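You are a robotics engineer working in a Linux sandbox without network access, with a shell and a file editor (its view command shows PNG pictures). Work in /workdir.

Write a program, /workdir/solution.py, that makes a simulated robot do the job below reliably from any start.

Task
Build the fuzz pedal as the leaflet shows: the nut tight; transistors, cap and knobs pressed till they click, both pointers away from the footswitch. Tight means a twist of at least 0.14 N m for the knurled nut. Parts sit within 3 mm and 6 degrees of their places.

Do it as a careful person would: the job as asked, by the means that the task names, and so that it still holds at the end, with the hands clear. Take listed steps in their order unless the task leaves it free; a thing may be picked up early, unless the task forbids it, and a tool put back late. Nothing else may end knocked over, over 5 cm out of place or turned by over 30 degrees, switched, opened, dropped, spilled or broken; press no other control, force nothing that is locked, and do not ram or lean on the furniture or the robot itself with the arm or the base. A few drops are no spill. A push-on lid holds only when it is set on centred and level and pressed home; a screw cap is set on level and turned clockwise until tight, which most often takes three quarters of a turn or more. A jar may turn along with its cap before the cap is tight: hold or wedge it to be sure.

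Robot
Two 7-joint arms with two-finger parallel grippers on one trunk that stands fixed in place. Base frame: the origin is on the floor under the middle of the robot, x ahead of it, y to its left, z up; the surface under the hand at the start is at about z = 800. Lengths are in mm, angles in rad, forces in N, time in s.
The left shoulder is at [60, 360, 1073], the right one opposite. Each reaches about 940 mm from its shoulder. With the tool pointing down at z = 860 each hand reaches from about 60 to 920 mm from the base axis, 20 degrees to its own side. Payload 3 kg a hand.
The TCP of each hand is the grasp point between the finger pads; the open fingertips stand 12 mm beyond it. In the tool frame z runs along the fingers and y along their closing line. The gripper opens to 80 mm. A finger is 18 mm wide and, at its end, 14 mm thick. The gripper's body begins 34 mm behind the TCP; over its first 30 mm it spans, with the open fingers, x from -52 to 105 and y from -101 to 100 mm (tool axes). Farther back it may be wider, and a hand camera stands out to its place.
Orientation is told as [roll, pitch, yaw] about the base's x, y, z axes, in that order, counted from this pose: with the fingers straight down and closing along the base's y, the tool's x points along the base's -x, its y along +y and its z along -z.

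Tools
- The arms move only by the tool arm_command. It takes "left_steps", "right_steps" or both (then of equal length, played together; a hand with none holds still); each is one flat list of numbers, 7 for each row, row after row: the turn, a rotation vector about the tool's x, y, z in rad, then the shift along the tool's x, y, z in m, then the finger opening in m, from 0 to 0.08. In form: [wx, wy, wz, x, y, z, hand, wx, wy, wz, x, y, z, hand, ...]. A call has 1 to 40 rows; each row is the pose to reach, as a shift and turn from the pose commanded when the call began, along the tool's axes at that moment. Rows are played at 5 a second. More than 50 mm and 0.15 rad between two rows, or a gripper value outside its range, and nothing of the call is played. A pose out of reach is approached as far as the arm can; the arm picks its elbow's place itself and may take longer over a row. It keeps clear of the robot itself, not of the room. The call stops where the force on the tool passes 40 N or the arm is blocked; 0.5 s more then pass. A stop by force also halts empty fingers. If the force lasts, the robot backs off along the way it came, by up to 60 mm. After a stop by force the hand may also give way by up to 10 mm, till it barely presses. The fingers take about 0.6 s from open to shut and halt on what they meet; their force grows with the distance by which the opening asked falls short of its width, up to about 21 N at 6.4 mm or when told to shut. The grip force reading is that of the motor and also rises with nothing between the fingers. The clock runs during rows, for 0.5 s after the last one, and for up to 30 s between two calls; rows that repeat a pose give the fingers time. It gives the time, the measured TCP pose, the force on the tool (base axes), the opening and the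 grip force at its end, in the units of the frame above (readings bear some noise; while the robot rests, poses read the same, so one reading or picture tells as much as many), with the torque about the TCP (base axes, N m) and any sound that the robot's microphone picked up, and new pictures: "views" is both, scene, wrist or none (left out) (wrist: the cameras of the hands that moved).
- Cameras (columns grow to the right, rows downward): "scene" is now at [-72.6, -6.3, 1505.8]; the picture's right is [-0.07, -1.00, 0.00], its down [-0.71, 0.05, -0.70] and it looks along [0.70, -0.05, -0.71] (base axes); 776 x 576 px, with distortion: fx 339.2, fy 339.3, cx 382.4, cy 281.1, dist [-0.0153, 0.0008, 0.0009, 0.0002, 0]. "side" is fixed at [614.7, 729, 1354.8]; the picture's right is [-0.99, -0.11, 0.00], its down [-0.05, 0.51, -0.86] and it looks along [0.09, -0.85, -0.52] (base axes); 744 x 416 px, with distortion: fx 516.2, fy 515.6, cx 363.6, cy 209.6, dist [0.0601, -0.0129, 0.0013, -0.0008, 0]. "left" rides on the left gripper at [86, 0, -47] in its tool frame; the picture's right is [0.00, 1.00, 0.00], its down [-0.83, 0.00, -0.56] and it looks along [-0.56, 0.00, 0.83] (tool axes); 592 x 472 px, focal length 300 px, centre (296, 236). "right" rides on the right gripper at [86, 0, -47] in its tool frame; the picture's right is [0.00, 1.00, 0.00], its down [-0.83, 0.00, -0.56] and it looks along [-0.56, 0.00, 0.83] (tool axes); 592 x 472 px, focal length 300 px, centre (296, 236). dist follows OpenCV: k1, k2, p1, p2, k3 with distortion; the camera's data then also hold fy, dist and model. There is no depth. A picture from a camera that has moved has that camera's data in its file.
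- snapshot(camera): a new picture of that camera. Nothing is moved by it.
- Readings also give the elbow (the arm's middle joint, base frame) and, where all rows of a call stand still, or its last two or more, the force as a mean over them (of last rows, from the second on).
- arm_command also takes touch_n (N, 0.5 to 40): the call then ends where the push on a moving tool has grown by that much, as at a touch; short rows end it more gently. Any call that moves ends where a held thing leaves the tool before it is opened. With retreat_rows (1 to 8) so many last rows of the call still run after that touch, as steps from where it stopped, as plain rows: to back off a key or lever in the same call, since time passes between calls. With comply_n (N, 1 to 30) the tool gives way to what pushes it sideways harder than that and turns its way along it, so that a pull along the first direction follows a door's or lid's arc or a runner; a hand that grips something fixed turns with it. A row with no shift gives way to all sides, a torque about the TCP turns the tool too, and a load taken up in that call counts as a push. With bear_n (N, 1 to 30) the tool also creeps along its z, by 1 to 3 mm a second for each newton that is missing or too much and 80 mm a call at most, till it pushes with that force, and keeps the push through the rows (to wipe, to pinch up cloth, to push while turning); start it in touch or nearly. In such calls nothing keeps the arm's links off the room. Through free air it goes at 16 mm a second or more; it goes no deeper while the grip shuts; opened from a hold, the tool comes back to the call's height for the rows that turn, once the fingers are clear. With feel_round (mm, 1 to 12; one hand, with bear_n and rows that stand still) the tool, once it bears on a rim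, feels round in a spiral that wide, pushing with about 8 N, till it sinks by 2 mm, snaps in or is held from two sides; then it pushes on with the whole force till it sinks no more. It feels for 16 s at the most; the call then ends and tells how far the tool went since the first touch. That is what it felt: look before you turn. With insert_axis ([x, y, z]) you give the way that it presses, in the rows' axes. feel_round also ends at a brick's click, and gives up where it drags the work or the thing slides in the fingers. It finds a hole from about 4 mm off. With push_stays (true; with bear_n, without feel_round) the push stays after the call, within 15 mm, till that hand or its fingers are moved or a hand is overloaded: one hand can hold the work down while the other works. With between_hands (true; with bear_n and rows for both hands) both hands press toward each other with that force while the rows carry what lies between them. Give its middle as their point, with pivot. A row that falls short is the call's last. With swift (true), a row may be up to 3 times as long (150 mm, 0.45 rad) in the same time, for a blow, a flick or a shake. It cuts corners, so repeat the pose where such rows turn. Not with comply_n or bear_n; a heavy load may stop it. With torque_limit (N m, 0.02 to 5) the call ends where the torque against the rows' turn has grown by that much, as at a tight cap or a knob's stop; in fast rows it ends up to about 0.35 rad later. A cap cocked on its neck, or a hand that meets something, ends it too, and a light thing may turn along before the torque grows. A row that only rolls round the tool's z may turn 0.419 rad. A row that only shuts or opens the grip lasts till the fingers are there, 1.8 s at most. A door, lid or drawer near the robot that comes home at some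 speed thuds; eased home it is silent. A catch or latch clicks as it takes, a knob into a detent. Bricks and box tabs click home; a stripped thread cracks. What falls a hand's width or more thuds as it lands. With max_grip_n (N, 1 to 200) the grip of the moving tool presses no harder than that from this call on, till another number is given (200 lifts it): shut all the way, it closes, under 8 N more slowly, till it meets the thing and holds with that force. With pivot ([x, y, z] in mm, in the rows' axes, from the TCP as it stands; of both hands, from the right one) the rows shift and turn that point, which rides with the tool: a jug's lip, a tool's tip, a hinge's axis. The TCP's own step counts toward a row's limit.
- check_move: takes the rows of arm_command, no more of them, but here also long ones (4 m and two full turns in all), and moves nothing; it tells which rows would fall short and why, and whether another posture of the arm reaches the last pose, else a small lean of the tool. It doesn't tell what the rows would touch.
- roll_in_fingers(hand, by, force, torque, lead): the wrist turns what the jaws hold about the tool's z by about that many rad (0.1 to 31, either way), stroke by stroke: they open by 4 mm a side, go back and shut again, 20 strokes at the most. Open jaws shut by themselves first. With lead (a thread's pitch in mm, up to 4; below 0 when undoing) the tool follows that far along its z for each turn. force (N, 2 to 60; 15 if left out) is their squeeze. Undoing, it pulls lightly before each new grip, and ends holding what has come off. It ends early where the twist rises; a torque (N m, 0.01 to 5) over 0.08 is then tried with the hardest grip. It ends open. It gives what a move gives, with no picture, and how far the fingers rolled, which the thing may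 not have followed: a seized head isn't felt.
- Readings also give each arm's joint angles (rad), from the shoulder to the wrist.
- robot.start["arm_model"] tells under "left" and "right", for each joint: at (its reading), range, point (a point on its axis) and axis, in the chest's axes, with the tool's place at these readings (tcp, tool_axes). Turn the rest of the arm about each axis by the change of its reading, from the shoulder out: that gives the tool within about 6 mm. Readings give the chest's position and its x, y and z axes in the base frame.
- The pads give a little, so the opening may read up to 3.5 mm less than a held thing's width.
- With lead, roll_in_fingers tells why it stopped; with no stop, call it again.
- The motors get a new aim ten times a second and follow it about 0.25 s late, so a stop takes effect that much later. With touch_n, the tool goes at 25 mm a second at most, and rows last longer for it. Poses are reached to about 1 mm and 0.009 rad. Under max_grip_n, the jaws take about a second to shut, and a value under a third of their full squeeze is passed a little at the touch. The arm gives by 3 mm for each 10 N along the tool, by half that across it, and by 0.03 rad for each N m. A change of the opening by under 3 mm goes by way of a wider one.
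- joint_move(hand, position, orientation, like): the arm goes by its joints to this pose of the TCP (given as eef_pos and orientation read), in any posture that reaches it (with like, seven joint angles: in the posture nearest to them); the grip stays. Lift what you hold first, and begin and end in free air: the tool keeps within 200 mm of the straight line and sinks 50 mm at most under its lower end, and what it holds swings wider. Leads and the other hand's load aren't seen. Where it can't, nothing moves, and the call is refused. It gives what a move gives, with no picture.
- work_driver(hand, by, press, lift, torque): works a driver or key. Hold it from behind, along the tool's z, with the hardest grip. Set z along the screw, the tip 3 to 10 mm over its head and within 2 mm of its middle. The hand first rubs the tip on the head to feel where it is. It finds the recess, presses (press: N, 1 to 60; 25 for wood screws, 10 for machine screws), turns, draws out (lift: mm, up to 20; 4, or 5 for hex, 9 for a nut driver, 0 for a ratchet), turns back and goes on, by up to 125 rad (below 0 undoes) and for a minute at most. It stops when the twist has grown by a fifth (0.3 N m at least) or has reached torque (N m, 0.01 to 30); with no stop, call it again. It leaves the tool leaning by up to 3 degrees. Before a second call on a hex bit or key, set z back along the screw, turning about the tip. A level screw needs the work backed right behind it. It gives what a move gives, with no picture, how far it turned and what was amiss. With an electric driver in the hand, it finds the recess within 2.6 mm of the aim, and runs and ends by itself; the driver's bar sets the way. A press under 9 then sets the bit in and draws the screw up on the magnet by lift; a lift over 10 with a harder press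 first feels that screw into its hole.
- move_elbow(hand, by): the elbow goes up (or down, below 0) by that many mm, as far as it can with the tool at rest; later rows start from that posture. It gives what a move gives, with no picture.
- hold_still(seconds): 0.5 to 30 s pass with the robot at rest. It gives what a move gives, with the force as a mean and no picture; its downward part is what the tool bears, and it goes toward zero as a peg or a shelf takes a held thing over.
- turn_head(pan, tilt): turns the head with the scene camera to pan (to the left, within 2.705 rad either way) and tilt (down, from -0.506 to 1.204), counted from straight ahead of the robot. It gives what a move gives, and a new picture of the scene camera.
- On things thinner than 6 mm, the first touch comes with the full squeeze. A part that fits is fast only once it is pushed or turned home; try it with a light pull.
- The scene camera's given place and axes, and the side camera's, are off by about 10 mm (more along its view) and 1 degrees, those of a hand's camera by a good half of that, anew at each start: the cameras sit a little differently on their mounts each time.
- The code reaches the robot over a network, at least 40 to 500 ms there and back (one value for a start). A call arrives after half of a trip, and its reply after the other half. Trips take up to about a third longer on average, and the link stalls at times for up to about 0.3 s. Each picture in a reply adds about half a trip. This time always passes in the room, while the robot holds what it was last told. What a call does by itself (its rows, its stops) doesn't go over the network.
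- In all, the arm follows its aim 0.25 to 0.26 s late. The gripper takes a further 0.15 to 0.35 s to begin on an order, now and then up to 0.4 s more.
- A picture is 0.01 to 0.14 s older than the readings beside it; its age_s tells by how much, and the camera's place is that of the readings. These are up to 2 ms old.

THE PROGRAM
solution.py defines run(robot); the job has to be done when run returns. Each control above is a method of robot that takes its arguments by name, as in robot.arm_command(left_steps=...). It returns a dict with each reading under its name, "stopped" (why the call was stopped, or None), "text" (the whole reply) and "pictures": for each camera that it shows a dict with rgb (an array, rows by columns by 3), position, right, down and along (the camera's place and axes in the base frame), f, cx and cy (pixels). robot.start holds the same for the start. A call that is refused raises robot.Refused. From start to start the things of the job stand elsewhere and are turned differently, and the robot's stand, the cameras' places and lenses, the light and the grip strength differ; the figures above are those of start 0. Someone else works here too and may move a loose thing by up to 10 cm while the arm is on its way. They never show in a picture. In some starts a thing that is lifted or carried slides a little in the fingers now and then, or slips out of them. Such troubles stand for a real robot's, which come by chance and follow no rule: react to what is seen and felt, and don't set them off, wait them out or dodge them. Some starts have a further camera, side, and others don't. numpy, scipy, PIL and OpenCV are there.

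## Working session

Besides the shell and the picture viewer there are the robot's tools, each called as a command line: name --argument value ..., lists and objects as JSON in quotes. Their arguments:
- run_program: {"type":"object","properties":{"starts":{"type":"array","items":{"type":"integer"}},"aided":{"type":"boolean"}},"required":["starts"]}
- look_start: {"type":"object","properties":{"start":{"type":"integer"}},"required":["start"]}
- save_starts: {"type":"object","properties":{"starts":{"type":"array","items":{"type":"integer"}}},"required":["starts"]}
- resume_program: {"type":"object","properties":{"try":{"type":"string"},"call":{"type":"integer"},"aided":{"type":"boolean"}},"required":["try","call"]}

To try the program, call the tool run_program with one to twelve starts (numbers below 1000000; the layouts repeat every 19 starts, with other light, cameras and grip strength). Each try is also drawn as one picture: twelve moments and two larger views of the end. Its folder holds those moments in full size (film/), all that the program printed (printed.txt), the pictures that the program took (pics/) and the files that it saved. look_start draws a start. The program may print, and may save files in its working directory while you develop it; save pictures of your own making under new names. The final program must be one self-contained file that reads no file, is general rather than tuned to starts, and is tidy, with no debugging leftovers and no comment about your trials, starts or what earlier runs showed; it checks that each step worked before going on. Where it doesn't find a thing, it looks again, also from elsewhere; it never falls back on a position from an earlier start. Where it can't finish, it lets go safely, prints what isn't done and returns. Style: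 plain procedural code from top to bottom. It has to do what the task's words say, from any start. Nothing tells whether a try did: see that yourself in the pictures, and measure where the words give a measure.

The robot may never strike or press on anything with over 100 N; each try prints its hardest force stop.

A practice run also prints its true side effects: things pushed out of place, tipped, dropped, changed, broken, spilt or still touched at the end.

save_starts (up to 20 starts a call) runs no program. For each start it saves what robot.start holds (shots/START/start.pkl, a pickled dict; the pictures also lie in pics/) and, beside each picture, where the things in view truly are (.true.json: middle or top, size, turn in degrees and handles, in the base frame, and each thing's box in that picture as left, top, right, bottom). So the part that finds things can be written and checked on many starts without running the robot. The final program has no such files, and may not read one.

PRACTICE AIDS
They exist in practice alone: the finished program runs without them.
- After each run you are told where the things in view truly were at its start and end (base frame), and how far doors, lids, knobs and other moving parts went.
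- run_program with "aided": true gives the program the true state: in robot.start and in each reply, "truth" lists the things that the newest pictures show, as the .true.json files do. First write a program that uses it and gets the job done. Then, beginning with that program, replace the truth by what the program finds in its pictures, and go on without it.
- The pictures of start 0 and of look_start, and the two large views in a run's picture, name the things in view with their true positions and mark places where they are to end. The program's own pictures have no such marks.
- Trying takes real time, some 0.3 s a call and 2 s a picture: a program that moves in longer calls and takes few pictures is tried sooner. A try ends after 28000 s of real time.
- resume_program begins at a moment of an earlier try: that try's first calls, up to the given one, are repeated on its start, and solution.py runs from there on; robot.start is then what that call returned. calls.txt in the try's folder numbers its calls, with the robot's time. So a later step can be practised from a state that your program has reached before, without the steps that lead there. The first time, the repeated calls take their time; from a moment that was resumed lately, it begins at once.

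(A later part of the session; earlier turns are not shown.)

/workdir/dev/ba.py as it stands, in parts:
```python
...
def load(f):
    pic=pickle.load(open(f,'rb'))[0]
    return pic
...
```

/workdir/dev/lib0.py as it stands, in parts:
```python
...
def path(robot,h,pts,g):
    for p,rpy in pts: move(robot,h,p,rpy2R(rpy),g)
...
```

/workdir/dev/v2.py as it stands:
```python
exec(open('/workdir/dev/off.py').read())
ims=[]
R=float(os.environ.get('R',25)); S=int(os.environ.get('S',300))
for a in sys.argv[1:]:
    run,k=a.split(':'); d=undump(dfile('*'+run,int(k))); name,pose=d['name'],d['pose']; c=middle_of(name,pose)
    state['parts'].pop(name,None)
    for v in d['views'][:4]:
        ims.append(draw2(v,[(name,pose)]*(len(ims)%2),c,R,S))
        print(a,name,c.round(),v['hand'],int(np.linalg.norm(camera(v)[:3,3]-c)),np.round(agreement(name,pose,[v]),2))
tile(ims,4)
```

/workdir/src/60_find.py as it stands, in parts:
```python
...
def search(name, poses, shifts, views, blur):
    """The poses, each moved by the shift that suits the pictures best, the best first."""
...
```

```bash
cd /workdir && awk '$1>=400 && $1<=1075' runs/039_start233/log.txt | grep -v ' spot ' | sed 's/np.float64//g; s/  */ /g' | cut -c1-170
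```

```text
405 elbow left [-34. -54. 7.] [-28. -43. 5.] 0.4 1.2 [0.12 0.51 0.47] [0.2 0.49 0.39]
413 elbow left [-42. -72. 13.] [-25. -42. 4.] 0.8 1.5 [-0.17 0.45 0.72] [0.08 0.38 0.46]
416 locate transistor 2 [554. 46.9 808. ] tilt 0 yaw 1.1 [ 0.76 0.62 162.81] off [-0.6 -0.1 0. ] 
416 dump 11 locate real 1893
416 plan transistor 2 ('left', 'seat', 0.4, 9.2, 21, 2)
427 over transistor 2 [0.61 0.52 4.38] 0.29
427 dump 12 over real 1905
433 down None 0.79
437 grip left 9.2 8.4 23.9
444 heard: thud, thud
444 DROP transistor 2 [683. 37. 913.] 0.2
444 travel left stopped in row 8 (left hand): the held thing left the tool; the commanded pose is now the 54.9 [677. 31. 871.] [677. 32. 926.] [ 0.3 0.63 0.22 1.55 -0.11 
444 STEP fit_part transistor 2 1
455 dump 13 search real 1940
482 locate transistor 2 [682.7 36.9 833.8] tilt 37 yaw -84.2 [ 0.53 0.7 93.5 ] off [ 0.1 -0.3 -1.7] 
482 dump 14 locate real 2004
503 assembly 0.71 [-0.2 0.3 -0.3] [664.9 50.4 812. ] 0.3 1 
503 inspect board [ 0.4 0.4 -0.2] [-0. 0.1 -0.1] [ 0.79 0.79 1802.51] True 
503 inspect transistor 1 [-0.3 -0.5 0.1] [-0.3 -0.2 31.6] [ 0.77 0.67 186.42] True 
503 dump 15 inspect real 2030
503 plan transistor 2 ('right', 'seat', 1.5, 9.2, 19, 18)
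514 elbow left [ 13. -175. 35.] [ 13. -68. 5.] 1.4 1.6 [ 0.4 -1. -0.47] [-0. -0.89 -0.2 ]
520 over transistor 2 [ 0.43 0.65 20.21] 1.25
520 dump 16 over real 2046
526 down None 1.53
532 grip right 9.2 0.4 0.0
535 STEP fit_part transistor 2 2
561 elbow left [39. 62. 15.] [25. 40. 6.] 0.2 1.4 [ 0.99 0.81 -0.58] [ 0.85 0.75 -0.38]
564 locate transistor 2 [682.5 35.8 834.1] tilt 24 yaw 109.5 [ 0.5 0.67 81.77] off [-0.1 -1.1 0.3] 
564 dump 17 locate real 2097
580 elbow left [38. 73. 17.] [21. 39. 5.] 0.7 1.4 [ 1.01 0.69 -0.63] [ 0.79 0.61 -0.35]
582 assembly 0.68 [ 0.1 -0.2 -0.1] [665. 50.2 812. ] -0.1 1 
582 inspect board [ 0.5 -0.2 -0. ] [-0.1 -0.1 0.2] [ 0.79 0.76 1710.29] True 
582 inspect transistor 1 [ 0.2 -0.5 0.6] [-0.9 -1.8 32.7] [ 0.81 0.72 207.42] True 
582 dump 18 inspect real 2123
582 plan transistor 2 ('right', 'seat', 1.5, 9.2, 22, 18)
593 elbow left [ 14. -172. 34.] [ 13. -64. 4.] 0.5 1.6 [ 0.39 -1. -0.47] [-0.02 -0.89 -0.19]
601 over transistor 2 [ 0.45 0.58 17.05] 0.46
601 dump 19 over real 2144
607 down None 1.45
611 grip right 9.2 0.0 16.9
614 STEP fit_part transistor 2 3
637 locate transistor 2 [682.9 35.7 836.1] tilt 0 yaw -20.2 [ 0.49 0.59 82.57] off [ 0.3 -0.1 1.9] 
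637 dump 20 locate real 2199
658 elbow left [36. 69. 16.] [25. 48. 8.] 0.1 1.4 [ 0.96 0.74 -0.6 ] [ 0.83 0.69 -0.42]
661 assembly 0.69 [-0. 0.1 -0.2] [664.9 50.3 812. ] 0.3 1 
661 inspect board [ 0.5 -0.7 -0.2] [-0. 0.1 -0.3] [ 0.77 0.77 1727.99] True 
661 inspect transistor 1 [-0.2 -0.6 0.3] [-1.2 0.8 36.9] [ 0.76 0.64 176.59] True 
661 inspect transistor 2 [ 0.8 -0.2 -6.3] [ -2.3 -4.2 -15.7] [ 0.55 0.58 96.7 ] True 
661 dump 21 inspect real 2239
661 STEP press_home transistor 2 0
661 press ('transistor 1', 'transistor 2') left (array([[0. , 0.02]]), 7.620571204736854e-10)
678 pressed stopped in row 32 TOUCH [ 0.46 -0.15 -7.22] [-2.2, 1.6, 5.4]
692 assembly 0.7 [ 0.3 -0.2 -0.1] [665.2 50.2 812. ] -0.2 1 
692 inspect board [-0.2 0.9 0.1] [-0.1 -0.1 0.2] [ 0.78 0.76 1692.1 ] True 
692 inspect transistor 1 [ 0.4 -0.5 -1.7] [ 4.3 0.3 28.3] [ 0.76 0.71 189.75] True 
692 inspect transistor 2 [-0.8 2.5 -5.9] [ 11.9 6. -14.4] [ 0.53 0.6 95.08] False 
692 dump 22 inspect real 2285
692 STEP fit_part transistor 2 4
706 locate transistor 2 [682.4 36.9 835.6] tilt 17 yaw -24.4 [ 0.48 0.63 85.91] off [ 0.5 -0.3 -0.4] 
706 dump 23 locate real 2305
720 dump 24 search real 2322
760 locate transistor 2 [716.4 68.3 840.4] tilt 147 yaw -163.5 [ 0.57 0.75 80.4 ] off [-5.5 2.6 0.9] 
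760 dump 25 locate real 2406
778 assembly 0.78 [-0.4 -0.1 -0.5] [664.8 50.1 812. ] -0.0 1 
778 inspect board [ 0.2 0.9 -0.2] [-0.1 -0. -0. ] [ 0.79 0.82 1926.3 ] True 
778 inspect transistor 1 [ 0.3 -0.9 -2.3] [ 3.6 0.6 29.1] [ 0.78 0.7 185.44] True 
778 dump 26 inspect real 2432
778 plan transistor 2 ('left', 'rest', 9.3, 15.0, 27, 20)
789 over transistor 2 [ 0.49 0.63 17.53] 0.98
789 dump 27 over real 2450
795 down None 0.96
801 grip left 15.0 5.9 40.9
804 set down transistor 2 [-49.5 83.73 0.76 0.57] 1.2 119
813 travel left None 5.6 [620. 140. 859.] [620. 142. 864.] [ 0.39 0.61 -0.17 1.74 0.61 1.21 0.65] [0.25 0.61 0. 1.75 0.52 1.17 0.7 ]
817 STEP fit_part transistor 2 5
834 locate transistor 2 [611.5 136.3 822.5] tilt 50 yaw -101.8 [ 0.55 0.73 139.51] off [ -1.9 0.3 -32.4] 
834 dump 28 locate real 2512
856 assembly 0.66 [ 0.5 0.3 -0.2] [665.3 50.4 812. ] 0.2 1 
856 inspect board [-0.6 1.6 -0. ] [-1.4 1.2 0.2] [ 0.29 0.18 -620.41] True 
856 inspect transistor 1 [ 1. -8.2 -6.6] [-30.5 10. 33.2] [ 0.16 0.77 41.54] False 
856 dump 29 inspect real 2535
856 STEP fit_part board 1
875 locate board [695.9 39.7 836.1] tilt 87 yaw 180.0 [ 0.37 0.5 58.7 ] off [ -1.7 -13. -10. ] 
875 dump 30 locate real 2583
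906 dump 31 search real 2606
929 locate board [623.5 111.6 836.8] tilt 7 yaw 82.5 [ 0.74 0.69 1614.68] off [ 0.2 0.1 -0.4] 
929 dump 32 locate real 2648
955 elbow left [29. 55. 9.] [19. 36. 4.] 0.4 1.3 [ 0.88 0.66 -0.48] [ 0.76 0.62 -0.33]
957 assembly 0.68 [-0.1 -0.1 -0.4] [665.2 50.3 812. ] 0.2 1 
957 dump 33 inspect real 2674
957 plan board ('left', 'seat', 0.3, 34.9, 49, 3)
971 over board [ 0.79 0.75 408.36] 0.45
971 dump 34 over real 2693
977 down None 1.41
981 grip left 34.9 34.0 37.0
990 in hand [ 0.42 -0.16 0.04] [-0. -0. 0.3] [0.73 0.64 0.44 0.54 0.56] 33.7 [698.5 51.8 868.8] 
990 dump 35 held real 2716
998 lowered None [-0.91 -0.9 0.36] 
1013 assembly 0.77 [-1.3 -0.4 -0.8] [663.9 49.8 812. ] -0.0 1 
1013 inspect board [-0.3 -0.3 -0.5] [-0.1 0.1 -0.1] [ 0.79 0.79 1868.11] True 
1013 dump 36 inspect real 2748
1013 STEP fit_part transistor 1 1
1035 locate transistor 1 [681. 62.6 840.1] tilt 0 yaw 3.2 [ 0.71 0.67 161.06] off [-1.9 -0.1 5.8] 
1035 dump 37 locate real 2780
1054 assembly 0.7 [ 0.3 0.6 -0.4] [664.2 50.5 812. ] 0.2 1 
1054 inspect board [-0.8 -0.9 -0. ] [-0.1 0.1 -0.2] [ 0.78 0.75 1765.12] True 
1054 inspect transistor 1 [ 0.5 -0.4 -2. ] [4.3 0.1 0.4] [ 0.78 0.69 191.68] True 
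1054 dump 38 inspect real 2805
1054 STEP fit_part transistor 2 6
1071 locate transistor 2 [615.9 138.2 820. ] tilt 142 yaw -136.2 [ 0.12 0. -149.56] off [ 4.4 1.9 -2.6] 
1071 dump 39 locate real 2839
```

```bash
cd /workdir && grep heard runs/039_start233/log.txt; R=45 OMP_NUM_THREADS=1 python3 dev/v2.py 039_start233:14 039_start233:25 | head -1; grep -h "heard" runs/03[6-9]*/log.txt | sed 's/^[0-9]* *//' | sort | uniq -c; grep -H DROP runs/03[6-9]*/log.txt | sed 's/runs.//; s/log.txt//'
```

```text
444    heard: thud, thud
039_start233:14 transistor 2 [683.  37. 834.] left 117 [ 0.48  0.55 16.95]
     85 heard: snap
     31 heard: snap, snap
      5 heard: thud
      1 heard: thud, thud
036_start192/:252   DROP board [ 809. -150.  881.] 0.0
036_start193/:537   DROP battery [ 757.  -38. 1061.] 0.0
036_start193/:1360   DROP cap [635.  -3. 920.] 0.1
036_start193/:1805   DROP blue knob [705. 342. 915.] 0.0
036_start196/:510   DROP battery [ 636. -217.  898.] 0.1
036_start200/:228   DROP board [ 750. -110.  898.] 0.0
038_start220/:582   DROP battery [ 588. -280.  860.] 0.0
038_start220/:1400   DROP blue knob [724. 108. 916.] 0.3
038_start221/:647   DROP battery [703.  44. 877.] 0.0
038_start222/:241   DROP board [ 709. -100.  884.] 0.1
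038_start222/:334   DROP board [715. -99. 887.] 0.0
038_start222/:520   DROP transistor 1 [682.  14. 874.] 0.1
039_start231/:351   DROP transistor 1 [723.  81. 873.] 0.2
039_start233/:444   DROP transistor 2 [683.  37. 913.] 0.2
039_start236/:250   DROP board [ 760. -201.  878.] 0.0
039_start236/:339   DROP board [ 748. -101.  869.] 0.0
039_start239/:1625   DROP blue knob [699.  -6. 916.] 0.0
039_start242/:1163   DROP cover [715. 155. 935.] 0.0
039_start243/:994   DROP battery [679. 167. 862.] 0.0
```

View /workdir/dev/m.png

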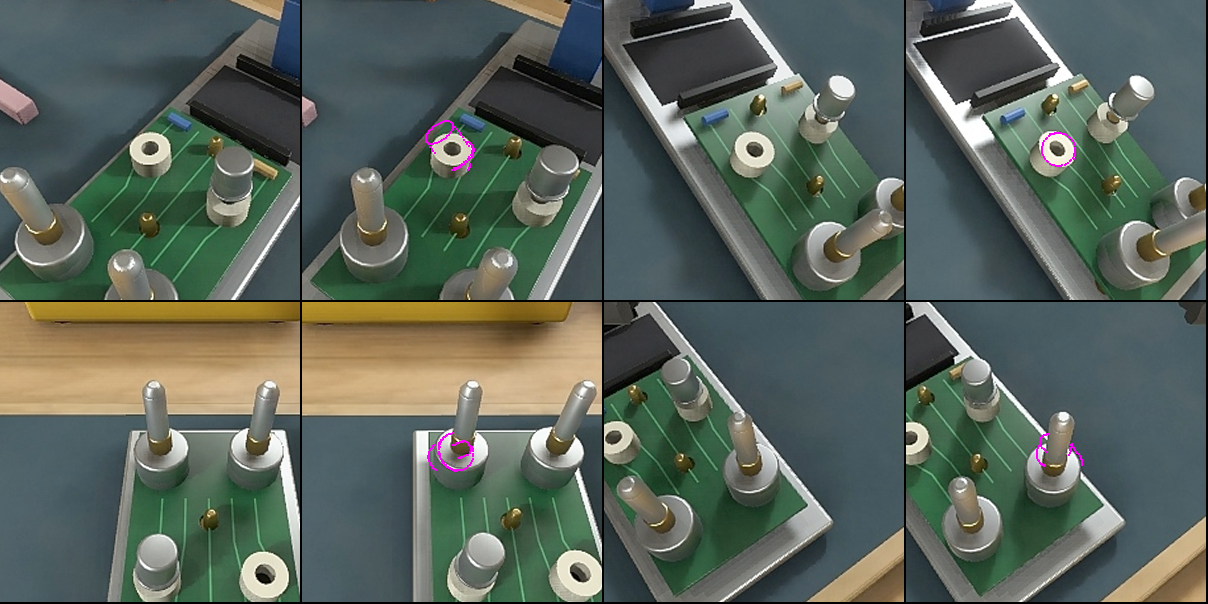

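```bash
cd /workdir && cat > dev/t_acc2.py <<'E'
import pickle,re,os,numpy as np,sys
D=sum([pickle.load(open(f'/workdir/dev/cache/acc{p}.pkl','rb')) for p in (0,1)],[])
def lab(d):
    m=re.search(r'TRUE \[([^\]]*)\]',d['line'])
    if m: return 'T' if np.linalg.norm(np.array(eval(m.group(1)))-d['c'])<3.5 or d['name']=='base' else 'F'
    return '?'
rows=[]
for d in D:
    if sys.argv[1] not in d['name']: continue
    t=np.degrees(np.arccos(np.clip(d['pose'][2,2],-1,1)))
    rows.append((d['m'][0]-d['around'][:,0].mean(),f"{lab(d)} {d['f'].split('/')[3][-3:]}:{os.path.basename(d['f'])[1:4]} {d['name'][:4]} z{d['c'][2]:.0f} t{t:.0f} e{d['m'][0]:.2f} c{d['m'][1]:.2f} pk{d['m'][0]-d['around'][:,0].mean():.2f} {d['m'][0]/(d['around'][:,0].mean()+1e-6):.1f} lone{d['m'][1]-d['far'][:,1].mean():.2f} "+' '.join(f"{c[:2]}{a[0]/a[1]:.2f}" for c,a in sorted(d['areas'].items()) if c!='tin')))
rows.sort()
lo,hi=float(sys.argv[2]),float(sys.argv[3])
print(len(rows),sum(r[0]<lo for r in rows),sum(r[0]>hi for r in rows))
print('\n'.join(r[1] for r in rows if lo<=r[0]<=hi or (r[0]>hi and r[1][0]=='F') or (r[0]<lo and r[1][0]=='T')))
E
python3 dev/t_acc2.py trans 0.12 0.45
```

```text
167 33 3
F 194:016 tran z839 t34 e0.49 c0.72 pk0.12 1.3 lone0.54 br0.00
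? 230:025 tran z810 t43 e0.51 c0.35 pk0.12 1.3 lone0.23 br0.00
? 233:053 tran z807 t38 e0.55 c0.31 pk0.12 1.3 lone0.25 br0.00
? 233:062 tran z819 t29 e0.43 c0.90 pk0.12 1.4 lone0.59 br0.00
? 233:020 tran z836 t0 e0.49 c0.58 pk0.13 1.3 lone0.47 br0.00
? 233:061 tran z812 t54 e0.46 c0.36 pk0.13 1.4 lone0.27 br0.01
F 202:013 tran z808 t50 e0.53 c0.21 pk0.13 1.3 lone0.16 br0.00
? 230:020 tran z805 t95 e0.45 c0.69 pk0.14 1.4 lone0.66 br0.60
? 233:028 tran z823 t51 e0.56 c0.73 pk0.14 1.3 lone0.61 br0.00
? 233:045 tran z805 t75 e0.46 c0.40 pk0.14 1.4 lone0.33 br0.00
? 233:017 tran z834 t25 e0.51 c0.66 pk0.14 1.4 lone0.53 br0.00
F 202:003 tran z807 t84 e0.58 c0.19 pk0.14 1.3 lone0.15 br0.00
? 230:033 tran z805 t95 e0.48 c0.07 pk0.15 1.4 lone0.05 br0.00
T 211:018 tran z805 t95 e0.59 c0.64 pk0.15 1.3 lone0.61 br0.44
? 230:017 tran z805 t95 e0.45 c0.73 pk0.15 1.5 lone0.70 br0.64
F 202:012 tran z806 t54 e0.57 c0.21 pk0.15 1.4 lone0.16 br0.00
? 233:014 tran z834 t37 e0.54 c0.67 pk0.15 1.4 lone0.56 br0.00
? 233:025 tran z840 t147 e0.57 c0.74 pk0.15 1.4 lone0.61 br0.48
? 230:043 tran z815 t36 e0.35 c0.81 pk0.16 1.9 lone0.49 br0.00
? 230:038 tran z806 t46 e0.55 c0.20 pk0.16 1.4 lone0.12 br0.00
F 202:017 tran z805 t95 e0.59 c0.23 pk0.17 1.4 lone0.18 br0.00
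? 233:063 tran z806 t87 e0.48 c0.39 pk0.17 1.5 lone0.34 br0.00
F 202:015 tran z805 t95 e0.60 c0.24 pk0.17 1.4 lone0.19 br0.00
T 192:031 tran z805 t95 e0.54 c0.66 pk0.19 1.5 lone0.62 br0.54
? 233:054 tran z802 t43 e0.64 c0.36 pk0.20 1.5 lone0.30 br0.00
? 228:009 tran z817 t95 e0.58 c0.79 pk0.20 1.5 lone0.78 br0.47
T 192:019 tran z805 t95 e0.56 c0.67 pk0.21 1.6 lone0.64 br0.56
T 192:025 tran z805 t95 e0.57 c0.65 pk0.21 1.6 lone0.61 br0.59
T 192:037 tran z805 t95 e0.57 c0.68 pk0.21 1.6 lone0.65 br0.55
T 192:040 tran z805 t95 e0.56 c0.64 pk0.22 1.6 lone0.61 br0.56
T 192:034 tran z805 t95 e0.58 c0.69 pk0.22 1.6 lone0.66 br0.58
T 192:022 tran z805 t95 e0.57 c0.66 pk0.22 1.6 lone0.63 br0.54
T 192:043 tran z805 t95 e0.57 c0.67 pk0.22 1.6 lone0.63 br0.55
? 230:046 tran z807 t92 e0.56 c0.10 pk0.23 1.7 lone0.08 br0.00
T 192:028 tran z805 t95 e0.59 c0.68 pk0.23 1.6 lone0.64 br0.55
T 225:007 tran z820 t0 e0.55 c0.54 pk0.24 1.8 lone0.41 br0.01
? 246:019 tran z817 t95 e0.67 c0.77 pk0.25 1.6 lone0.75 br0.62
? 230:032 tran z807 t92 e0.56 c0.11 pk0.25 1.8 lone0.09 br0.00
? 243:012 tran z817 t95 e0.63 c0.85 pk0.25 1.7 lone0.85 br0.71
? 239:011 tran z808 t0 e0.63 c0.58 pk0.25 1.6 lone0.53 br0.48
T 211:015 tran z803 t95 e0.70 c0.63 pk0.25 1.6 lone0.60 br0.62
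T 193:007 tran z820 t0 e0.57 c0.78 pk0.25 1.8 lone0.73 br0.00
? 242:009 tran z817 t95 e0.61 c0.82 pk0.26 1.7 lone0.81 br0.65
T 192:017 tran z805 t95 e0.61 c0.67 pk0.26 1.7 lone0.64 br0.52
? 243:016 tran z817 t95 e0.62 c0.79 pk0.26 1.7 lone0.78 br0.64
? 246:003 tran z820 t0 e0.74 c0.84 pk0.26 1.5 lone0.43 br0.00
T 227:020 tran z817 t95 e0.64 c0.81 pk0.26 1.7 lone0.78 br0.66
T 222:023 tran z808 t0 e0.65 c0.58 pk0.27 1.7 lone0.50 br0.17
T 211:021 tran z816 t99 e0.60 c0.80 pk0.27 1.8 lone0.79 br0.43
T 223:009 tran z817 t95 e0.64 c0.77 pk0.27 1.8 lone0.76 br0.57
T 202:008 tran z808 t0 e0.64 c0.66 pk0.29 1.8 lone0.61 br0.38
? 233:037 tran z840 t0 e0.71 c0.65 pk0.29 1.7 lone0.49 br0.00
T 204:019 tran z805 t95 e0.71 c0.59 pk0.30 1.7 lone0.57 br0.31
T 205:011 tran z820 t0 e0.71 c0.78 pk0.30 1.7 lone0.55 br0.00
T 211:013 tran z804 t93 e0.74 c0.67 pk0.30 1.7 lone0.64 br0.60
T 194:012 tran z808 t0 e0.70 c0.65 pk0.30 1.8 lone0.58 br0.00
T 194:018 tran z842 t36 e0.68 c0.83 pk0.30 1.8 lone0.54 br0.73
T 227:017 tran z817 t95 e0.71 c0.75 pk0.31 1.8 lone0.72 br0.47
? 231:007 tran z820 t0 e0.60 c0.79 pk0.31 2.1 lone0.75 br0.00
T 206:011 tran z808 t0 e0.68 c0.61 pk0.31 1.8 lone0.57 br0.00
T 204:003 tran z805 t95 e0.72 c0.57 pk0.31 1.8 lone0.54 br0.43
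T 204:015 tran z805 t95 e0.73 c0.55 pk0.31 1.7 lone0.53 br0.15
? 242:007 tran z805 t95 e0.70 c0.63 pk0.32 1.8 lone0.61 br0.57
T 204:021 tran z805 t95 e0.73 c0.57 pk0.32 1.8 lone0.54 br0.27
T 204:013 tran z805 t95 e0.73 c0.56 pk0.32 1.8 lone0.53 br0.37
T 204:023 tran z805 t95 e0.73 c0.58 pk0.32 1.8 lone0.55 br0.44
T 200:015 tran z808 t0 e0.67 c0.64 pk0.32 1.9 lone0.61 br0.00
? 228:011 tran z816 t97 e0.69 c0.77 pk0.32 1.9 lone0.75 br0.38
T 226:007 tran z820 t0 e0.71 c0.84 pk0.32 1.8 lone0.79 br0.00
T 204:027 tran z805 t95 e0.73 c0.61 pk0.33 1.8 lone0.59 br0.25
T 213:013 tran z820 t0 e0.82 c0.78 pk0.33 1.7 lone0.45 br0.00
T 204:012 tran z805 t95 e0.74 c0.56 pk0.33 1.8 lone0.54 br0.25
T 227:023 tran z817 t95 e0.70 c0.82 pk0.33 1.9 lone0.79 br0.77
T 218:007 tran z820 t0 e0.68 c0.83 pk0.33 1.9 lone0.78 br0.00
T 208:012 tran z820 t0 e0.75 c0.82 pk0.33 1.8 lone0.35 br0.00
? 246:007 tran z817 t95 e0.72 c0.74 pk0.33 1.8 lone0.72 br0.66
T 192:013 tran z820 t0 e0.68 c0.80 pk0.33 1.9 lone0.72 br0.00
T 204:025 tran z805 t95 e0.74 c0.56 pk0.33 1.8 lone0.53 br0.24
T 194:008 tran z820 t0 e0.81 c0.84 pk0.33 1.7 lone0.59 br0.00
T 223:007 tran z805 t95 e0.70 c0.63 pk0.33 1.9 lone0.61 br0.57
T 204:029 tran z805 t95 e0.74 c0.62 pk0.34 1.8 lone0.60 br0.28
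? 231:015 tran z808 t0 e0.71 c0.63 pk0.34 1.9 lone0.60 br0.00
T 206:007 tran z820 t0 e0.75 c0.71 pk0.34 1.8 lone0.66 br0.00
T 220:011 tran z807 t4 e0.60 c0.63 pk0.34 2.3 lone0.56 br0.00
T 216:011 tran z820 t0 e0.72 c0.70 pk0.34 1.9 lone0.67 br0.00
T 193:011 tran z809 t2 e0.63 c0.61 pk0.34 2.2 lone0.57 br0.10
? 239:013 tran z808 t0 e0.70 c0.63 pk0.34 1.9 lone0.58 br0.26
T 204:017 tran z805 t95 e0.74 c0.62 pk0.34 1.8 lone0.60 br0.26
? 243:026 tran z843 t16 e0.76 c0.77 pk0.34 1.8 lone0.61 br0.08
T 227:013 tran z820 t0 e0.79 c0.85 pk0.35 1.8 lone0.33 br0.00
? 238:011 tran z808 t0 e0.71 c0.68 pk0.35 2.0 lone0.66 br0.00
T 213:009 tran z808 t0 e0.75 c0.66 pk0.35 1.9 lone0.59 br0.00
T 220:015 tran z843 t9 e0.75 c0.77 pk0.35 1.9 lone0.57 br0.00
T 210:007 tran z819 t0 e0.69 c0.83 pk0.35 2.1 lone0.75 br0.00
T 198:019 tran z820 t0 e0.74 c0.66 pk0.35 1.9 lone0.58 br0.00
T 205:007 tran z820 t0 e0.73 c0.80 pk0.35 2.0 lone0.69 br0.00
? 234:007 tran z820 t0 e0.74 c0.78 pk0.36 1.9 lone0.70 br0.00
? 236:022 tran z820 t0 e0.64 c0.78 pk0.36 2.3 lone0.63 br0.00
? 230:013 tran z820 t0 e0.65 c0.81 pk0.36 2.2 lone0.75 br0.00
T 200:011 tran z820 t0 e0.77 c0.76 pk0.36 1.9 lone0.68 br0.00
? 231:010 tran z820 t0 e0.75 c0.80 pk0.37 2.0 lone0.76 br0.00
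? 243:007 tran z820 t0 e0.80 c0.80 pk0.37 1.9 lone0.60 br0.00
? 238:007 tran z820 t0 e0.78 c0.78 pk0.37 1.9 lone0.73 br0.00
T 221:011 tran z808 t0 e0.70 c0.62 pk0.37 2.2 lone0.47 br0.47
T 227:009 tran z820 t0 e0.74 c0.81 pk0.38 2.0 lone0.76 br0.00
T 204:008 tran z808 t0 e0.75 c0.62 pk0.38 2.0 lone0.47 br0.00
T 210:011 tran z820 t0 e0.69 c0.82 pk0.38 2.2 lone0.71 br0.00
T 225:011 tran z808 t0 e0.73 c0.65 pk0.38 2.1 lone0.60 br0.27
? 242:015 tran z808 t0 e0.74 c0.67 pk0.38 2.1 lone0.63 br0.00
T 221:007 tran z808 t0 e0.67 c0.72 pk0.39 2.4 lone0.63 br0.29
? 244:011 tran z808 t0 e0.76 c0.67 pk0.39 2.0 lone0.60 br0.46
? 236:018 tran z820 t0 e0.69 c0.82 pk0.39 2.3 lone0.70 br0.00
? 233:011 tran z808 t0 e0.75 c0.61 pk0.40 2.1 lone0.43 br0.00
T 196:007 tran z820 t0 e0.73 c0.81 pk0.40 2.2 lone0.73 br0.00
T 218:011 tran z819 t1 e0.76 c0.88 pk0.40 2.1 lone0.79 br0.00
T 196:011 tran z808 t0 e0.70 c0.65 pk0.40 2.4 lone0.48 br0.00
T 208:008 tran z820 t0 e0.74 c0.81 pk0.40 2.2 lone0.77 br0.00
? 246:015 tran z821 t0 e0.77 c0.82 pk0.40 2.1 lone0.77 br0.00
T 216:007 tran z820 t0 e0.76 c0.83 pk0.41 2.1 lone0.77 br0.00
T 190:011 tran z808 t0 e0.69 c0.74 pk0.41 2.5 lone0.66 br0.01
? 239:007 tran z808 t0 e0.76 c0.61 pk0.41 2.2 lone0.51 br0.00
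T 222:018 tran z821 t0 e0.79 c0.81 pk0.42 2.1 lone0.70 br0.00
? 233:007 tran z808 t0 e0.80 c0.67 pk0.42 2.1 lone0.63 br0.00
? 243:022 tran z820 t0 e0.81 c0.78 pk0.43 2.1 lone0.67 br0.00
T 226:011 tran z820 t0 e0.80 c0.78 pk0.43 2.2 lone0.74 br0.00
T 222:015 tran z822 t1 e0.79 c0.79 pk0.44 2.2 lone0.75 br0.00
? 234:011 tran z808 t0 e0.80 c0.60 pk0.44 2.2 lone0.47 br0.00
T 198:015 tran z820 t0 e0.83 c0.90 pk0.44 2.1 lone0.85 br0.00
? 228:017 tran z808 t0 e0.77 c0.68 pk0.44 2.3 lone0.58 br0.00
T 190:007 tran z820 t0 e0.76 c0.86 pk0.45 2.4 lone0.78 br0.00
? 244:007 tran z821 t1 e0.81 c0.70 pk0.45 2.3 lone0.66 br0.00
```

```bash
cd /workdir && cat > dev/t_acc3.py <<'E'
exec(open('/workdir/dev/t_acc2.py').read().split('rows=[]')[0])
for nm in ('base','board','cover','battery','nut','cap','cream','blue'):
    R=sorted([d for d in D if nm in d['name']],key=lambda d:d['m'][0])
    print('==',nm,len(R),'median',np.round(np.median([d['m'][:2] for d in R],0),2))
    good=0
    for d in R:
        if d['m'][0]<0.3: continue
        t=np.degrees(np.arccos(np.clip(d['pose'][2,2],-1,1)))
        good+=d['m'][0]>0.55
        if good<3 or d['m'][1]<0.5 or lab(d)=='F': print(f"{lab(d)} {d['f'].split('/')[3][-3:]}:{os.path.basename(d['f'])[1:4]} z{d['c'][2]:.0f} t{t:.0f} e{d['m'][0]:.2f} c{d['m'][1]:.2f} "+' '.join(f"{c[:2]}{a[0]/a[1]:.2f}" for c,a in sorted(d['areas'].items()) if a[1]>5))
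E
python3 dev/t_acc3.py; cat src/30_survey.py | sed -n '/def modelled_heights/,$p'
```

```text
== base 38 median [0.73 0.91]
T 193:002 z846 t0 e0.63 c0.90 bl0.92 bl0.92 br0.46 st0.92
T 220:002 z846 t0 e0.63 c0.90 bl0.90 bl0.91 br0.70 st0.91
== board 47 median [0.77 0.78]
? 233:030 z836 t88 e0.38 c0.50 br0.00 cr0.64 gr0.02 st0.86
T 193:003 z840 t0 e0.64 c0.77 bl0.12 br0.15 cr0.82 gr0.84 st0.58
? 236:003 z840 t0 e0.69 c0.78 bl0.13 br0.11 cr0.83 gr0.85 st0.63
== cover 36 median [0.81 0.83]
T 220:029 z829 t0 e0.68 c0.84 bl0.01 or0.86
T 218:025 z828 t0 e0.70 c0.87 bl0.01 or0.89
== battery 74 median [0.68 0.74]
F 193:021 z814 t21 e0.30 c0.20 bl0.00 st0.00 ye0.86
T 198:024 z820 t0 e0.55 c0.74 bl0.69 st0.46 ye0.94
? 231:022 z820 t0 e0.56 c0.76 bl0.69 st0.67 ye0.96
? 234:018 z820 t0 e0.56 c0.75 bl0.69 st0.68 ye0.95
== nut 52 median [0.82 0.61]
T 200:031 z805 t0 e0.66 c0.56 bl0.04 br0.73
? 230:003 z805 t0 e0.66 c0.67 bl0.01 br0.89
== cap 53 median [0.77 0.75]
? 236:042 z815 t175 e0.54 c0.84 bl0.91 gr0.83
? 236:040 z815 t176 e0.54 c0.84 bl0.91 gr0.84
T 193:045 z818 t180 e0.61 c0.84 bl0.47 gr0.86
? 236:045 z818 t0 e0.64 c0.84 gr0.84
== cream 39 median [0.67 0.77]
T 198:009 z808 t0 e0.53 c0.76 bl0.15 cr0.77
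T 220:044 z820 t4 e0.56 c0.87 bl0.34 cr0.89
T 221:040 z808 t0 e0.56 c0.76 bl0.18 cr0.78
== blue 54 median [0.68 0.88]
F 220:060 z811 t91 e0.33 c0.26 bl0.05 bl0.27
F 220:071 z808 t0 e0.33 c0.59 bl0.61 cr0.04
F 220:066 z812 t86 e0.36 c0.61 bl0.62 cr0.00
T 220:052 z807 t178 e0.54 c0.83 bl0.00 bl0.89 cr0.00
F 220:059 z814 t42 e0.55 c0.35 bl0.36 cr0.00
T 220:055 z807 t179 e0.55 c0.80 bl0.00 bl0.85 cr0.00
T 227:051 z812 t38 e0.57 c0.82 bl0.84 cr0.00
T 220:062 z808 t178 e0.58 c0.83 bl0.01 bl0.88 cr0.00
def modelled_heights(names):
    heights = np.full(MAP_SIZE, TABLE_Z, np.float32)
    for name in names:
        model, pose = shape_of(name), state['parts'][name]
        rows, columns = cells(apply(pose, model['corners']))
        index = np.mgrid[rows.min():rows.max() + 1, columns.min():columns.max() + 1].reshape(2, -1)
        starts = np.c_[index.T + MAP_CORNER, np.full(index.shape[1], TABLE_Z + 200)]
        tops = TABLE_Z + 200 * (1 - first_hit(model, pose, starts, starts - 200 * UP))
        heights[tuple(index)] = np.maximum(heights[tuple(index)], tops)
    return heights


def update_heights(without=None):
    """Renews the map from the clutter and the known parts that no hand holds."""
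    names = set(state['parts']) - {without} - {name for name, _ in state['held'].values()}
    state['support'] = modelled_heights(names)
    set_heights(np.maximum(state['support'], state['clutter']))


def bare_ground(views, places):
    """Which places on the ground show the colour of the bare mat or bench in at least two pictures."""
    votes = np.zeros(places.shape[:2])
    for view in views:
        pixels = project(view, places)
        near = (sample(open_pixels(view), pixels)[..., 0] > 250) & (np.linalg.norm(places - camera(view)[:3, 3], axis=2) < 380)
        colours = sample(view['rgb'], pixels)[near]
        wood, teal = (likeness(colours, view['hand'], colour) for colour in ('wood', 'teal'))
        votes[near] += wood + teal * (places[near, 2] > TABLE_Z) > 0.6
    return votes >= 2


def complete_tall_things(heights):
    """Tall things beside the mat show only in part: they are taken to go on outward, and to rise and fall behind like a tent."""
    middle = cells(middle_of('mat'))[1] // 2
    slope = 4.0 * np.arange(len(heights))[:, None]
    for side in (heights[:, middle + 131:], heights[:, middle - 131::-1]):
        side[:] = np.maximum(side, np.maximum.accumulate(np.where(side > TALL_Z, side, 0), 1))
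        rising = np.maximum.accumulate(np.where(side > TALL_Z + 65, side - slope, -np.inf), 0) + slope
        side[:] = np.maximum(side, np.minimum(np.minimum(rising, 3 * HIGH_Z - 2 * rising), HIGH_Z - 10))


def note_clutter(pairs, around=None):
    """Maps what the stereo pairs show besides the known parts, everywhere or around one point.

    A height counts where two pairs agree or one shows a broad patch, unless the bare ground is seen there."""
    ranked = np.sort([sensed_layer(pair) for pair in pairs], 0)
    broad = cv2.morphologyEx(ranked[-1], cv2.MORPH_OPEN, disc(5))
    heights = cv2.medianBlur(np.maximum(ranked[-2], np.where(broad > TALL_Z, broad, 0)), 3)
    heights[[0, -1]] = heights[:, [0, -1]] = 0
    closed = cv2.morphologyEx(heights, cv2.MORPH_CLOSE, disc(12))
    heights = np.where((closed > TALL_Z) & (heights == 0), closed, heights)
    if around is None:
        complete_tall_things(heights)
    places = np.dstack([2 * np.moveaxis(np.indices(heights.shape), 0, 2) + MAP_CORNER + 0.5, heights])
    places[..., 2] = ground_under(places)
    known = state['clutter'][::2, ::2]
    renewed = (heights > 0) & ((known < TALL_Z) | (heights > known))
    if around is not None:
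        renewed &= np.linalg.norm(places[..., :2] - around[:2], axis=2) < 60
    heights = np.where(renewed, heights, known)
    low = heights < np.where(places[..., 2] > TABLE_Z, TALL_Z, TABLE_Z + 25)
    modelled = cv2.dilate(modelled_heights(set(state['parts']) - {'mat'}), disc(4))[::2, ::2]
    heights[(low & bare_ground(sum(pairs, []), places)) | (heights < places[..., 2] + 3.5)] = 0
    heights[(modelled > TABLE_Z) & (heights < TALL_Z + 10)] = 0
    heights = np.where(low, cv2.morphologyEx(heights, cv2.MORPH_OPEN, disc(1)), heights)
    state['clutter'] = np.kron(heights, np.ones((2, 2), np.float32))
    update_heights()
```

```bash
cd /workdir && W=135 dev/A 039_start228 039_start231 039_start234 039_start236 039_start238 039_start239 039_start24
```

```text
== 039_start228
305 locate transistor 1 [ 547.2 -253.9 822.7] tilt 46 yaw -118.8 [ 0.24 0.16 -90.88] off [-8.9 -8.1 2.8]
359 plan transistor 1 ('right', 'rest', 5.7, 16, 24, 5)
391 set down transistor 1 [-49.52 -84.79 -0.8 0. ] 0.4 90
405 STEP fit_part transistor 1 1
441 plan transistor 1 ('right', 'pass', 2.3, 4.2, 18, 4)
460 meeting [615.2 -8.23 992.23 -0. 0. -0. ] 0.1 0.0
481 offered [[0.05, 0.05, 1.0], [-0.57, -0.25, 0.18]] [ 0.71 0.73 152.29]
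487 taking None 1.24
546 (6 pecks)
685 plan battery ('right', 'rest', 5.1, 25.6, 40, 2)
711 set down battery [ -38.29 -158.8 2.33 0.13] 1.3 10
724 STEP fit_part battery 1
741 locate battery [ 587.2 -167. 819.9] tilt 0 yaw 134.1 [ 0.71 0.78 800.89] off [-0.4 1.1 -4.1]
1110 HARD right in row 13 (right hand): the force on the tool passed its limit at 40 N (the readings are from after the stop); the comm
1364 down stopped in row 4 (TOUCH 3.41
1417 END None set()
== 039_start231
351 DROP transistor 1 [723. 81. 873.] 0.2
351 travel left stopped in row 11 (left hand): the held thing left the tool; the commanded pose is now the 48.5 [732. 113. 870.] [723. 
351 STEP fit_part transistor 1 1
574 plan battery ('right', 'rest', 6.6, 48.3, 60, 25)
604 set down battery [ -38.45 -186.35 -0.81 -0.06] 1.1 1
626 STEP fit_part battery 1
1231 assembly 0.62 [-0.2 -1.1 -2. ] [712.1 98.2 812. ] 0.1 1
1313 END None set()
== 039_start234
532 plan battery ('right', 'rest', 5.2, 25.6, 40, 0)
561 set down battery [-40.1 198.65 -0.74 0.11] 1.3 6
578 STEP fit_part battery 1
1175 plan cream knob ('left', 'rest', 6.4, 19.8, 34, 5)
1204 set down cream knob [-45.94 88.79 1. 0.85] 1.4 42
1226 STEP fit_part cream knob 1
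1243 locate cream knob [630.3 39.4 820.4] tilt 0 yaw -49.9 [ 0.58 0.87 413.32] off [12.2 2.9 -5.2]
1297 grip right 19.8 0.0 11.2
1301 STEP fit_part cream knob 2
1327 locate cream knob [626.4 42.6 823.1] tilt 98 yaw 47.0 [ 0.13 0. -277.29] off [-3.9 3.2 2.7]
1489 plan blue knob ('right', 'rest', 5.7, 19.8, 34, 11)
1517 set down blue knob [-45.83 88.71 1.1 0.44] 0.4 5
1535 STEP fit_part blue knob 1
1646 END None set()
== 039_start236
250 DROP board [ 760. -201. 878.] 0.0
250 STEP fit_part board 1
339 DROP board [ 748. -101. 869.] 0.0
339 travel right stopped in row 2 (right hand): the held thing left the tool; the commanded pose is now the 1.5 [ 747. -101. 858.] [ 74
339 STEP fit_part board 2
420 plan board ('right', 'rest', 5.2, 34.9, 49, 5)
448 set down board [-23.12 111.3 -0.58 0.37] 0.9 4
468 STEP fit_part board 3
1155 assembly 0.59 [ 0.6 1.9 -0.1] [714.7 -98.3 812. ] 1.7 3
1185 plan cap ('right', 'rest', 11.6, 22, 36, 31)
1210 over cap [ 0.44 0.72 43.09] 2.81
1210 STEP fit_part cap 1
1238 plan cap ('right', 'rest', 11.8, 22, 36, 30)
1262 over cap [ 0.61 0.86 71.62] 3.2
1262 STEP fit_part cap 2
1306 assembly 0.45 [ 0.1 -2. 0.4] [ 714.9 -100. 812. ] 0.2 3
1491 plan blue knob ('left', 'rest', 5.8, 19.8, 34, 24)
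1516 down stopped in row 4 (TOUCH 4.49
1526 set down blue knob [-46.27 102.25 -1.52 -0.32] 0.6 4
1542 STEP fit_part blue knob 1
1649 (6 pecks)
1690 END None set()
== 039_start238
483 plan battery ('right', 'rest', 5.4, 25.6, 40, 8)
522 set down battery [35.46 95. 2.46 0.26] 1.4 3
539 STEP fit_part battery 1
714 locate nut [866.8 -67.8 811.3] tilt 94 yaw -36.2 [ 0.22 0.11 -171.46] off [16.5 3.6 6.4]
1095 plan cream knob ('left', 'rest', 6.0, 19.8, 32, 14)
1120 set down cream knob [-45.6 99.65 1.74 0.85] 0.8 10
1142 STEP fit_part cream knob 1
1359 END None set()
== 039_start239
469 over transistor 2 [ 0.26 0.14 -24.85] 0.4
469 STEP fit_part transistor 2 1
671 plan battery ('left', 'rest', 5.9, 48.3, 58, 22)
708 set down battery [ -37.96 -163.08 -1.65 -0.31] 1.4 4
724 STEP fit_part battery 1
1390 plan cream knob ('left', 'rest', 5.3, 19.8, 34, 4)
1423 set down cream knob [-46.25 89.01 1.54 0.46] 0.3 5
1442 STEP fit_part cream knob 1
1625 heard: thud
1625 DROP blue knob [699. -6. 916.] 0.0
1625 travel left stopped in row 25 (left hand): the held thing left the tool; the commanded pose is now the 120.3 [664. -68. 897.] [691
1625 STEP fit_part blue knob 1
1687 plan blue knob ('right', 'rest', 6.4, 19.8, 34, 11)
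1712 set down blue knob [-46.44 89.01 1.91 0.85] 1.1 38
1732 STEP fit_part blue knob 2
1760 locate blue knob [565.9 42.9 820.4] tilt 0 yaw -145.3 [ 0.64 0.93 489.1 ] off [-3.1 7.2 -4.9]
1863 END None set()
== 039_start242
301 plan transistor 1 ('right', 'rest', 11.5, 15.0, 29, 49)
339 set down transistor 1 [-49.5 -84.73 -0.25 0.48] 0.8 81
360 STEP fit_part transistor 1 1
396 plan transistor 1 ('right', 'pass', 2.3, 4.2, 18, 1)
420 meeting [715.1 -21. 987.53 -0. 0. 0. ] 0.1 0.0
444 offered [[0.0, -0.04, 1.0], [0.31, -0.2, -1.01]] [ 0.76 0.86 223.32]
451 taking None 1.09
612 plan battery ('right', 'rest', 24.6, 25.6, 45, 47)
612 SHOVE battery right 12.4 [888. -95. 821.] [ 0.56 -0.12 -0.82] [ 2. 22. 0.]
652 behind 0.9
656 shoved stopped in row 10 TOUCH [891. -74. 822.]
657 STEP fit_part battery 1
706 plan battery ('right', 'rest', 23.0, 25.6, 46, 51)
706 SHOVE battery right 14.5 [895. -80. 821.] [ 0.6 0.03 -0.8 ] [ 1. 22. 0.]
755 behind 1.0
757 shoved stopped in row 4 (TOUCH [895. -74. 821.]
759 STEP fit_part battery 2
772 locate battery [901.6 -32. 807.9] tilt 0 yaw -103.9 [ 0.62 0.67 544.93] off [ 0.4 -5.1 0. ]
802 NO PLAN battery 50.0
802 plan battery False
802 SHOVE battery right 12.2 [910. -77. 821.] [ 0.67 0.01 -0.74] [-9. 20. 0.]
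850 behind 6.4
853 shoved stopped in row 8 (TOUCH [906. -65. 830.]
854 STEP fit_part battery 3
875 locate battery [901.2 -31.6 807.9] tilt 0 yaw -105.0 [ 0.69 0.75 706.89] off [ 4. -10.2 0. ]
908 NO PLAN battery 23.607066794619275
908 plan battery ('right', 'rest', 23.6, 25.6, 47, 52)
908 SHOVE battery right 12.3 [912. -75. 817.] [ 0.63 0.19 -0.75] [-6. 21. 0.]
955 behind 12.0
975 down stopped in row 4 (TOUCH 4.1
989 set down battery [ -38.4 -163.84 2.18 0.75] 1.3 9
1014 STEP fit_part battery 4
1163 DROP cover [715. 155. 935.] 0.0
1163 travel left stopped in row 3 (left hand): the held thing left the tool; the commanded pose is now the 126.3 [716. 50. 876.] [715. 
1163 STEP fit_part cover 1
1256 locate nut [777.9 256.6 826.2] tilt 102 yaw -21.1 [ 0.16 0. -240.51] off [15. 1.7 9.4]
1682 plan blue knob ('left', 'rest', 6.0, 19.8, 34, 17)
1715 set down blue knob [-45.43 -88.73 -2.6 0.85] 1.2 31
1732 STEP fit_part blue knob 1
1757 locate blue knob [666.1 -40.2 819.7] tilt 0 yaw 132.7 [ 0.69 0.94 510.63] off [-5.7 -2.5 -5.1]
1812 in hand [ 0.18 0.09 -0.06] [-0.3 -4. -6. ] [0.76 0.57 0.35 0.39 0.59] 18.2 [768.5 35.1 889.4]
1843 END None set()
== 039_start243
320 over transistor 1 [ 0.13 0.39 -17.63] 1.96
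320 STEP fit_part transistor 1 1
342 locate transistor 1 [ 726.8 -204.1 820.4] tilt 21 yaw -68.5 [ 0.31 0.63 45.31] off [ -3. -21.7 0.5]
395 locate transistor 1 [ 847.7 -214. 805.5] tilt 42 yaw 52.7 [0.43 0.37 7.78] off [-11.2 -2.4 -3.4]
464 plan transistor 1 ('right', 'pass', 2.8, 4.2, 18, 5)
491 meeting [ 715.03 -3.41 1006.47 -0. 0. -0. ] 0.1 0.0
512 offered [[-0.09, -0.04, 0.99], [0.87, 0.52, -1.47]] [ 0.72 0.85 180.39]
514 taking stopped in row 3 (TOUCH 29.04
522 set down transistor 1 [-50.31 -84.35 -0.34 -0.23] 0.6 103
538 STEP fit_part transistor 1 2
552 locate transistor 1 [653.1 -28.9 817.4] tilt 95 yaw -90.7 [ 0.63 0.83 190.39] off [-9.6 4.1 -1. ]
579 plan transistor 1 ('right', 'pass', 2.3, 4.2, 18, 1)
606 meeting [ 715.01 28.11 1003.07 -0. 0. 0. ] 0.1 0.0
626 offered [[-0.06, -0.01, 1.0], [0.08, 0.06, -1.34]] [ 0.73 0.76 161.03]
632 taking None 1.13
750 inspect transistor 1 [ 0.5 -0.4 0.7] [-4.3 14.3 66. ] [ 0.76 0.85 224.24] False
750 STEP fit_part transistor 1 3
879 plan battery ('right', 'rest', 14.6, 25.6, 44, 43)
916 set down battery [-32.54 100.91 -1.36 0.72] 1.2 10
931 STEP fit_part battery 1
952 locate battery [679.6 166.4 819.9] tilt 0 yaw -77.8 [ 0.74 0.8 854.42] off [-0.8 2.4 -4.5]
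994 DROP battery [679. 167. 862.] 0.0
994 travel left stopped in row 1 (left hand): the held thing left the tool; the commanded pose is now the 264.1 [687. 50. 857.] [679. 1
994 STEP fit_part battery 2
1401 plan cap ('left', 'rest', 5.7, 22, 36, 8)
1423 set down cap [-46.36 -87.26 0.5 -0.29] 0.7 16
1443 STEP fit_part cap 1
1621 plan blue knob ('right', 'rest', 9.0, 19.8, 32, 20)
1657 set down blue knob [-46.33 -85.53 -1.06 0.85] 2.7 65
1678 STEP fit_part blue knob 1
1693 locate blue knob [665.9 -28.3 822.1] tilt 95 yaw -95.6 [ 0.68 0.91 451.01] off [-1.2 6.1 -3.8]
1719 plan blue knob ('left', 'rest', 6.1, 19.8, 31, 15)
1738 set down blue knob [-46.34 -85.4 3.46 0.85] 1.3 32
1755 STEP fit_part blue knob 2
1779 locate blue knob [663.2 -37. 819.9] tilt 1 yaw -159.5 [ 0.72 0.94 539.6 ] off [-6.4 -2.4 -4.9]
1866 END None set()
== 039_start244
318 assembly 0.8 [-1.9 -0.1 -0.8] [713.2 -50.1 812. ] 0.0 1
564 plan battery ('right', 'rest', 5.7, 25.6, 40, 18)
600 set down battery [ -39.55 -161.18 -0.71 -0.26] 1.7 3
615 STEP fit_part battery 1
1108 STEP tighten_nut nut 1
1465 seating blue knob [2.75] 61.1
1521 END None set()
== 039_start246
224 ASIDE transistor 2 9.944484558434484
239 over transistor 2 [ 0.25 0.82 19.65] 0.79
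254 locate transistor 2 [ 767. -256. 824.8] tilt 27 yaw -78.7 [ 0.32 0.61 46.39] off [-1.8 -5.5 4.8]
291 ASIDE transistor 2 5.361621977637449
316 set down transistor 2 [-50.27 -95.25 -1.04 0.01] 0.9 95
360 ASIDE cap 10.202371018996654
397 set down cap [ -46.04 -163.32 2.34 0.55] 1.3 6
616 plan transistor 2 ('right', 'pass', 2.3, 4.2, 18, 4)
645 meeting [ 764.97 13.24 1005.82 0. 0. -0. ] 1.5 0.0
672 offered [[-0.08, 0.0, 1.0], [1.11, 0.21, 0.36]] [ 0.69 0.63 126.8 ]
680 taking None 1.59
1459 plan blue knob ('left', 'rest', 5.3, 19.8, 34, 8)
1490 set down blue knob [-45.52 86.85 1.55 0.45] 1.0 5
1507 STEP fit_part blue knob 1
1578 seating blue knob [-3.23] 76.4
1618 END None set()
```

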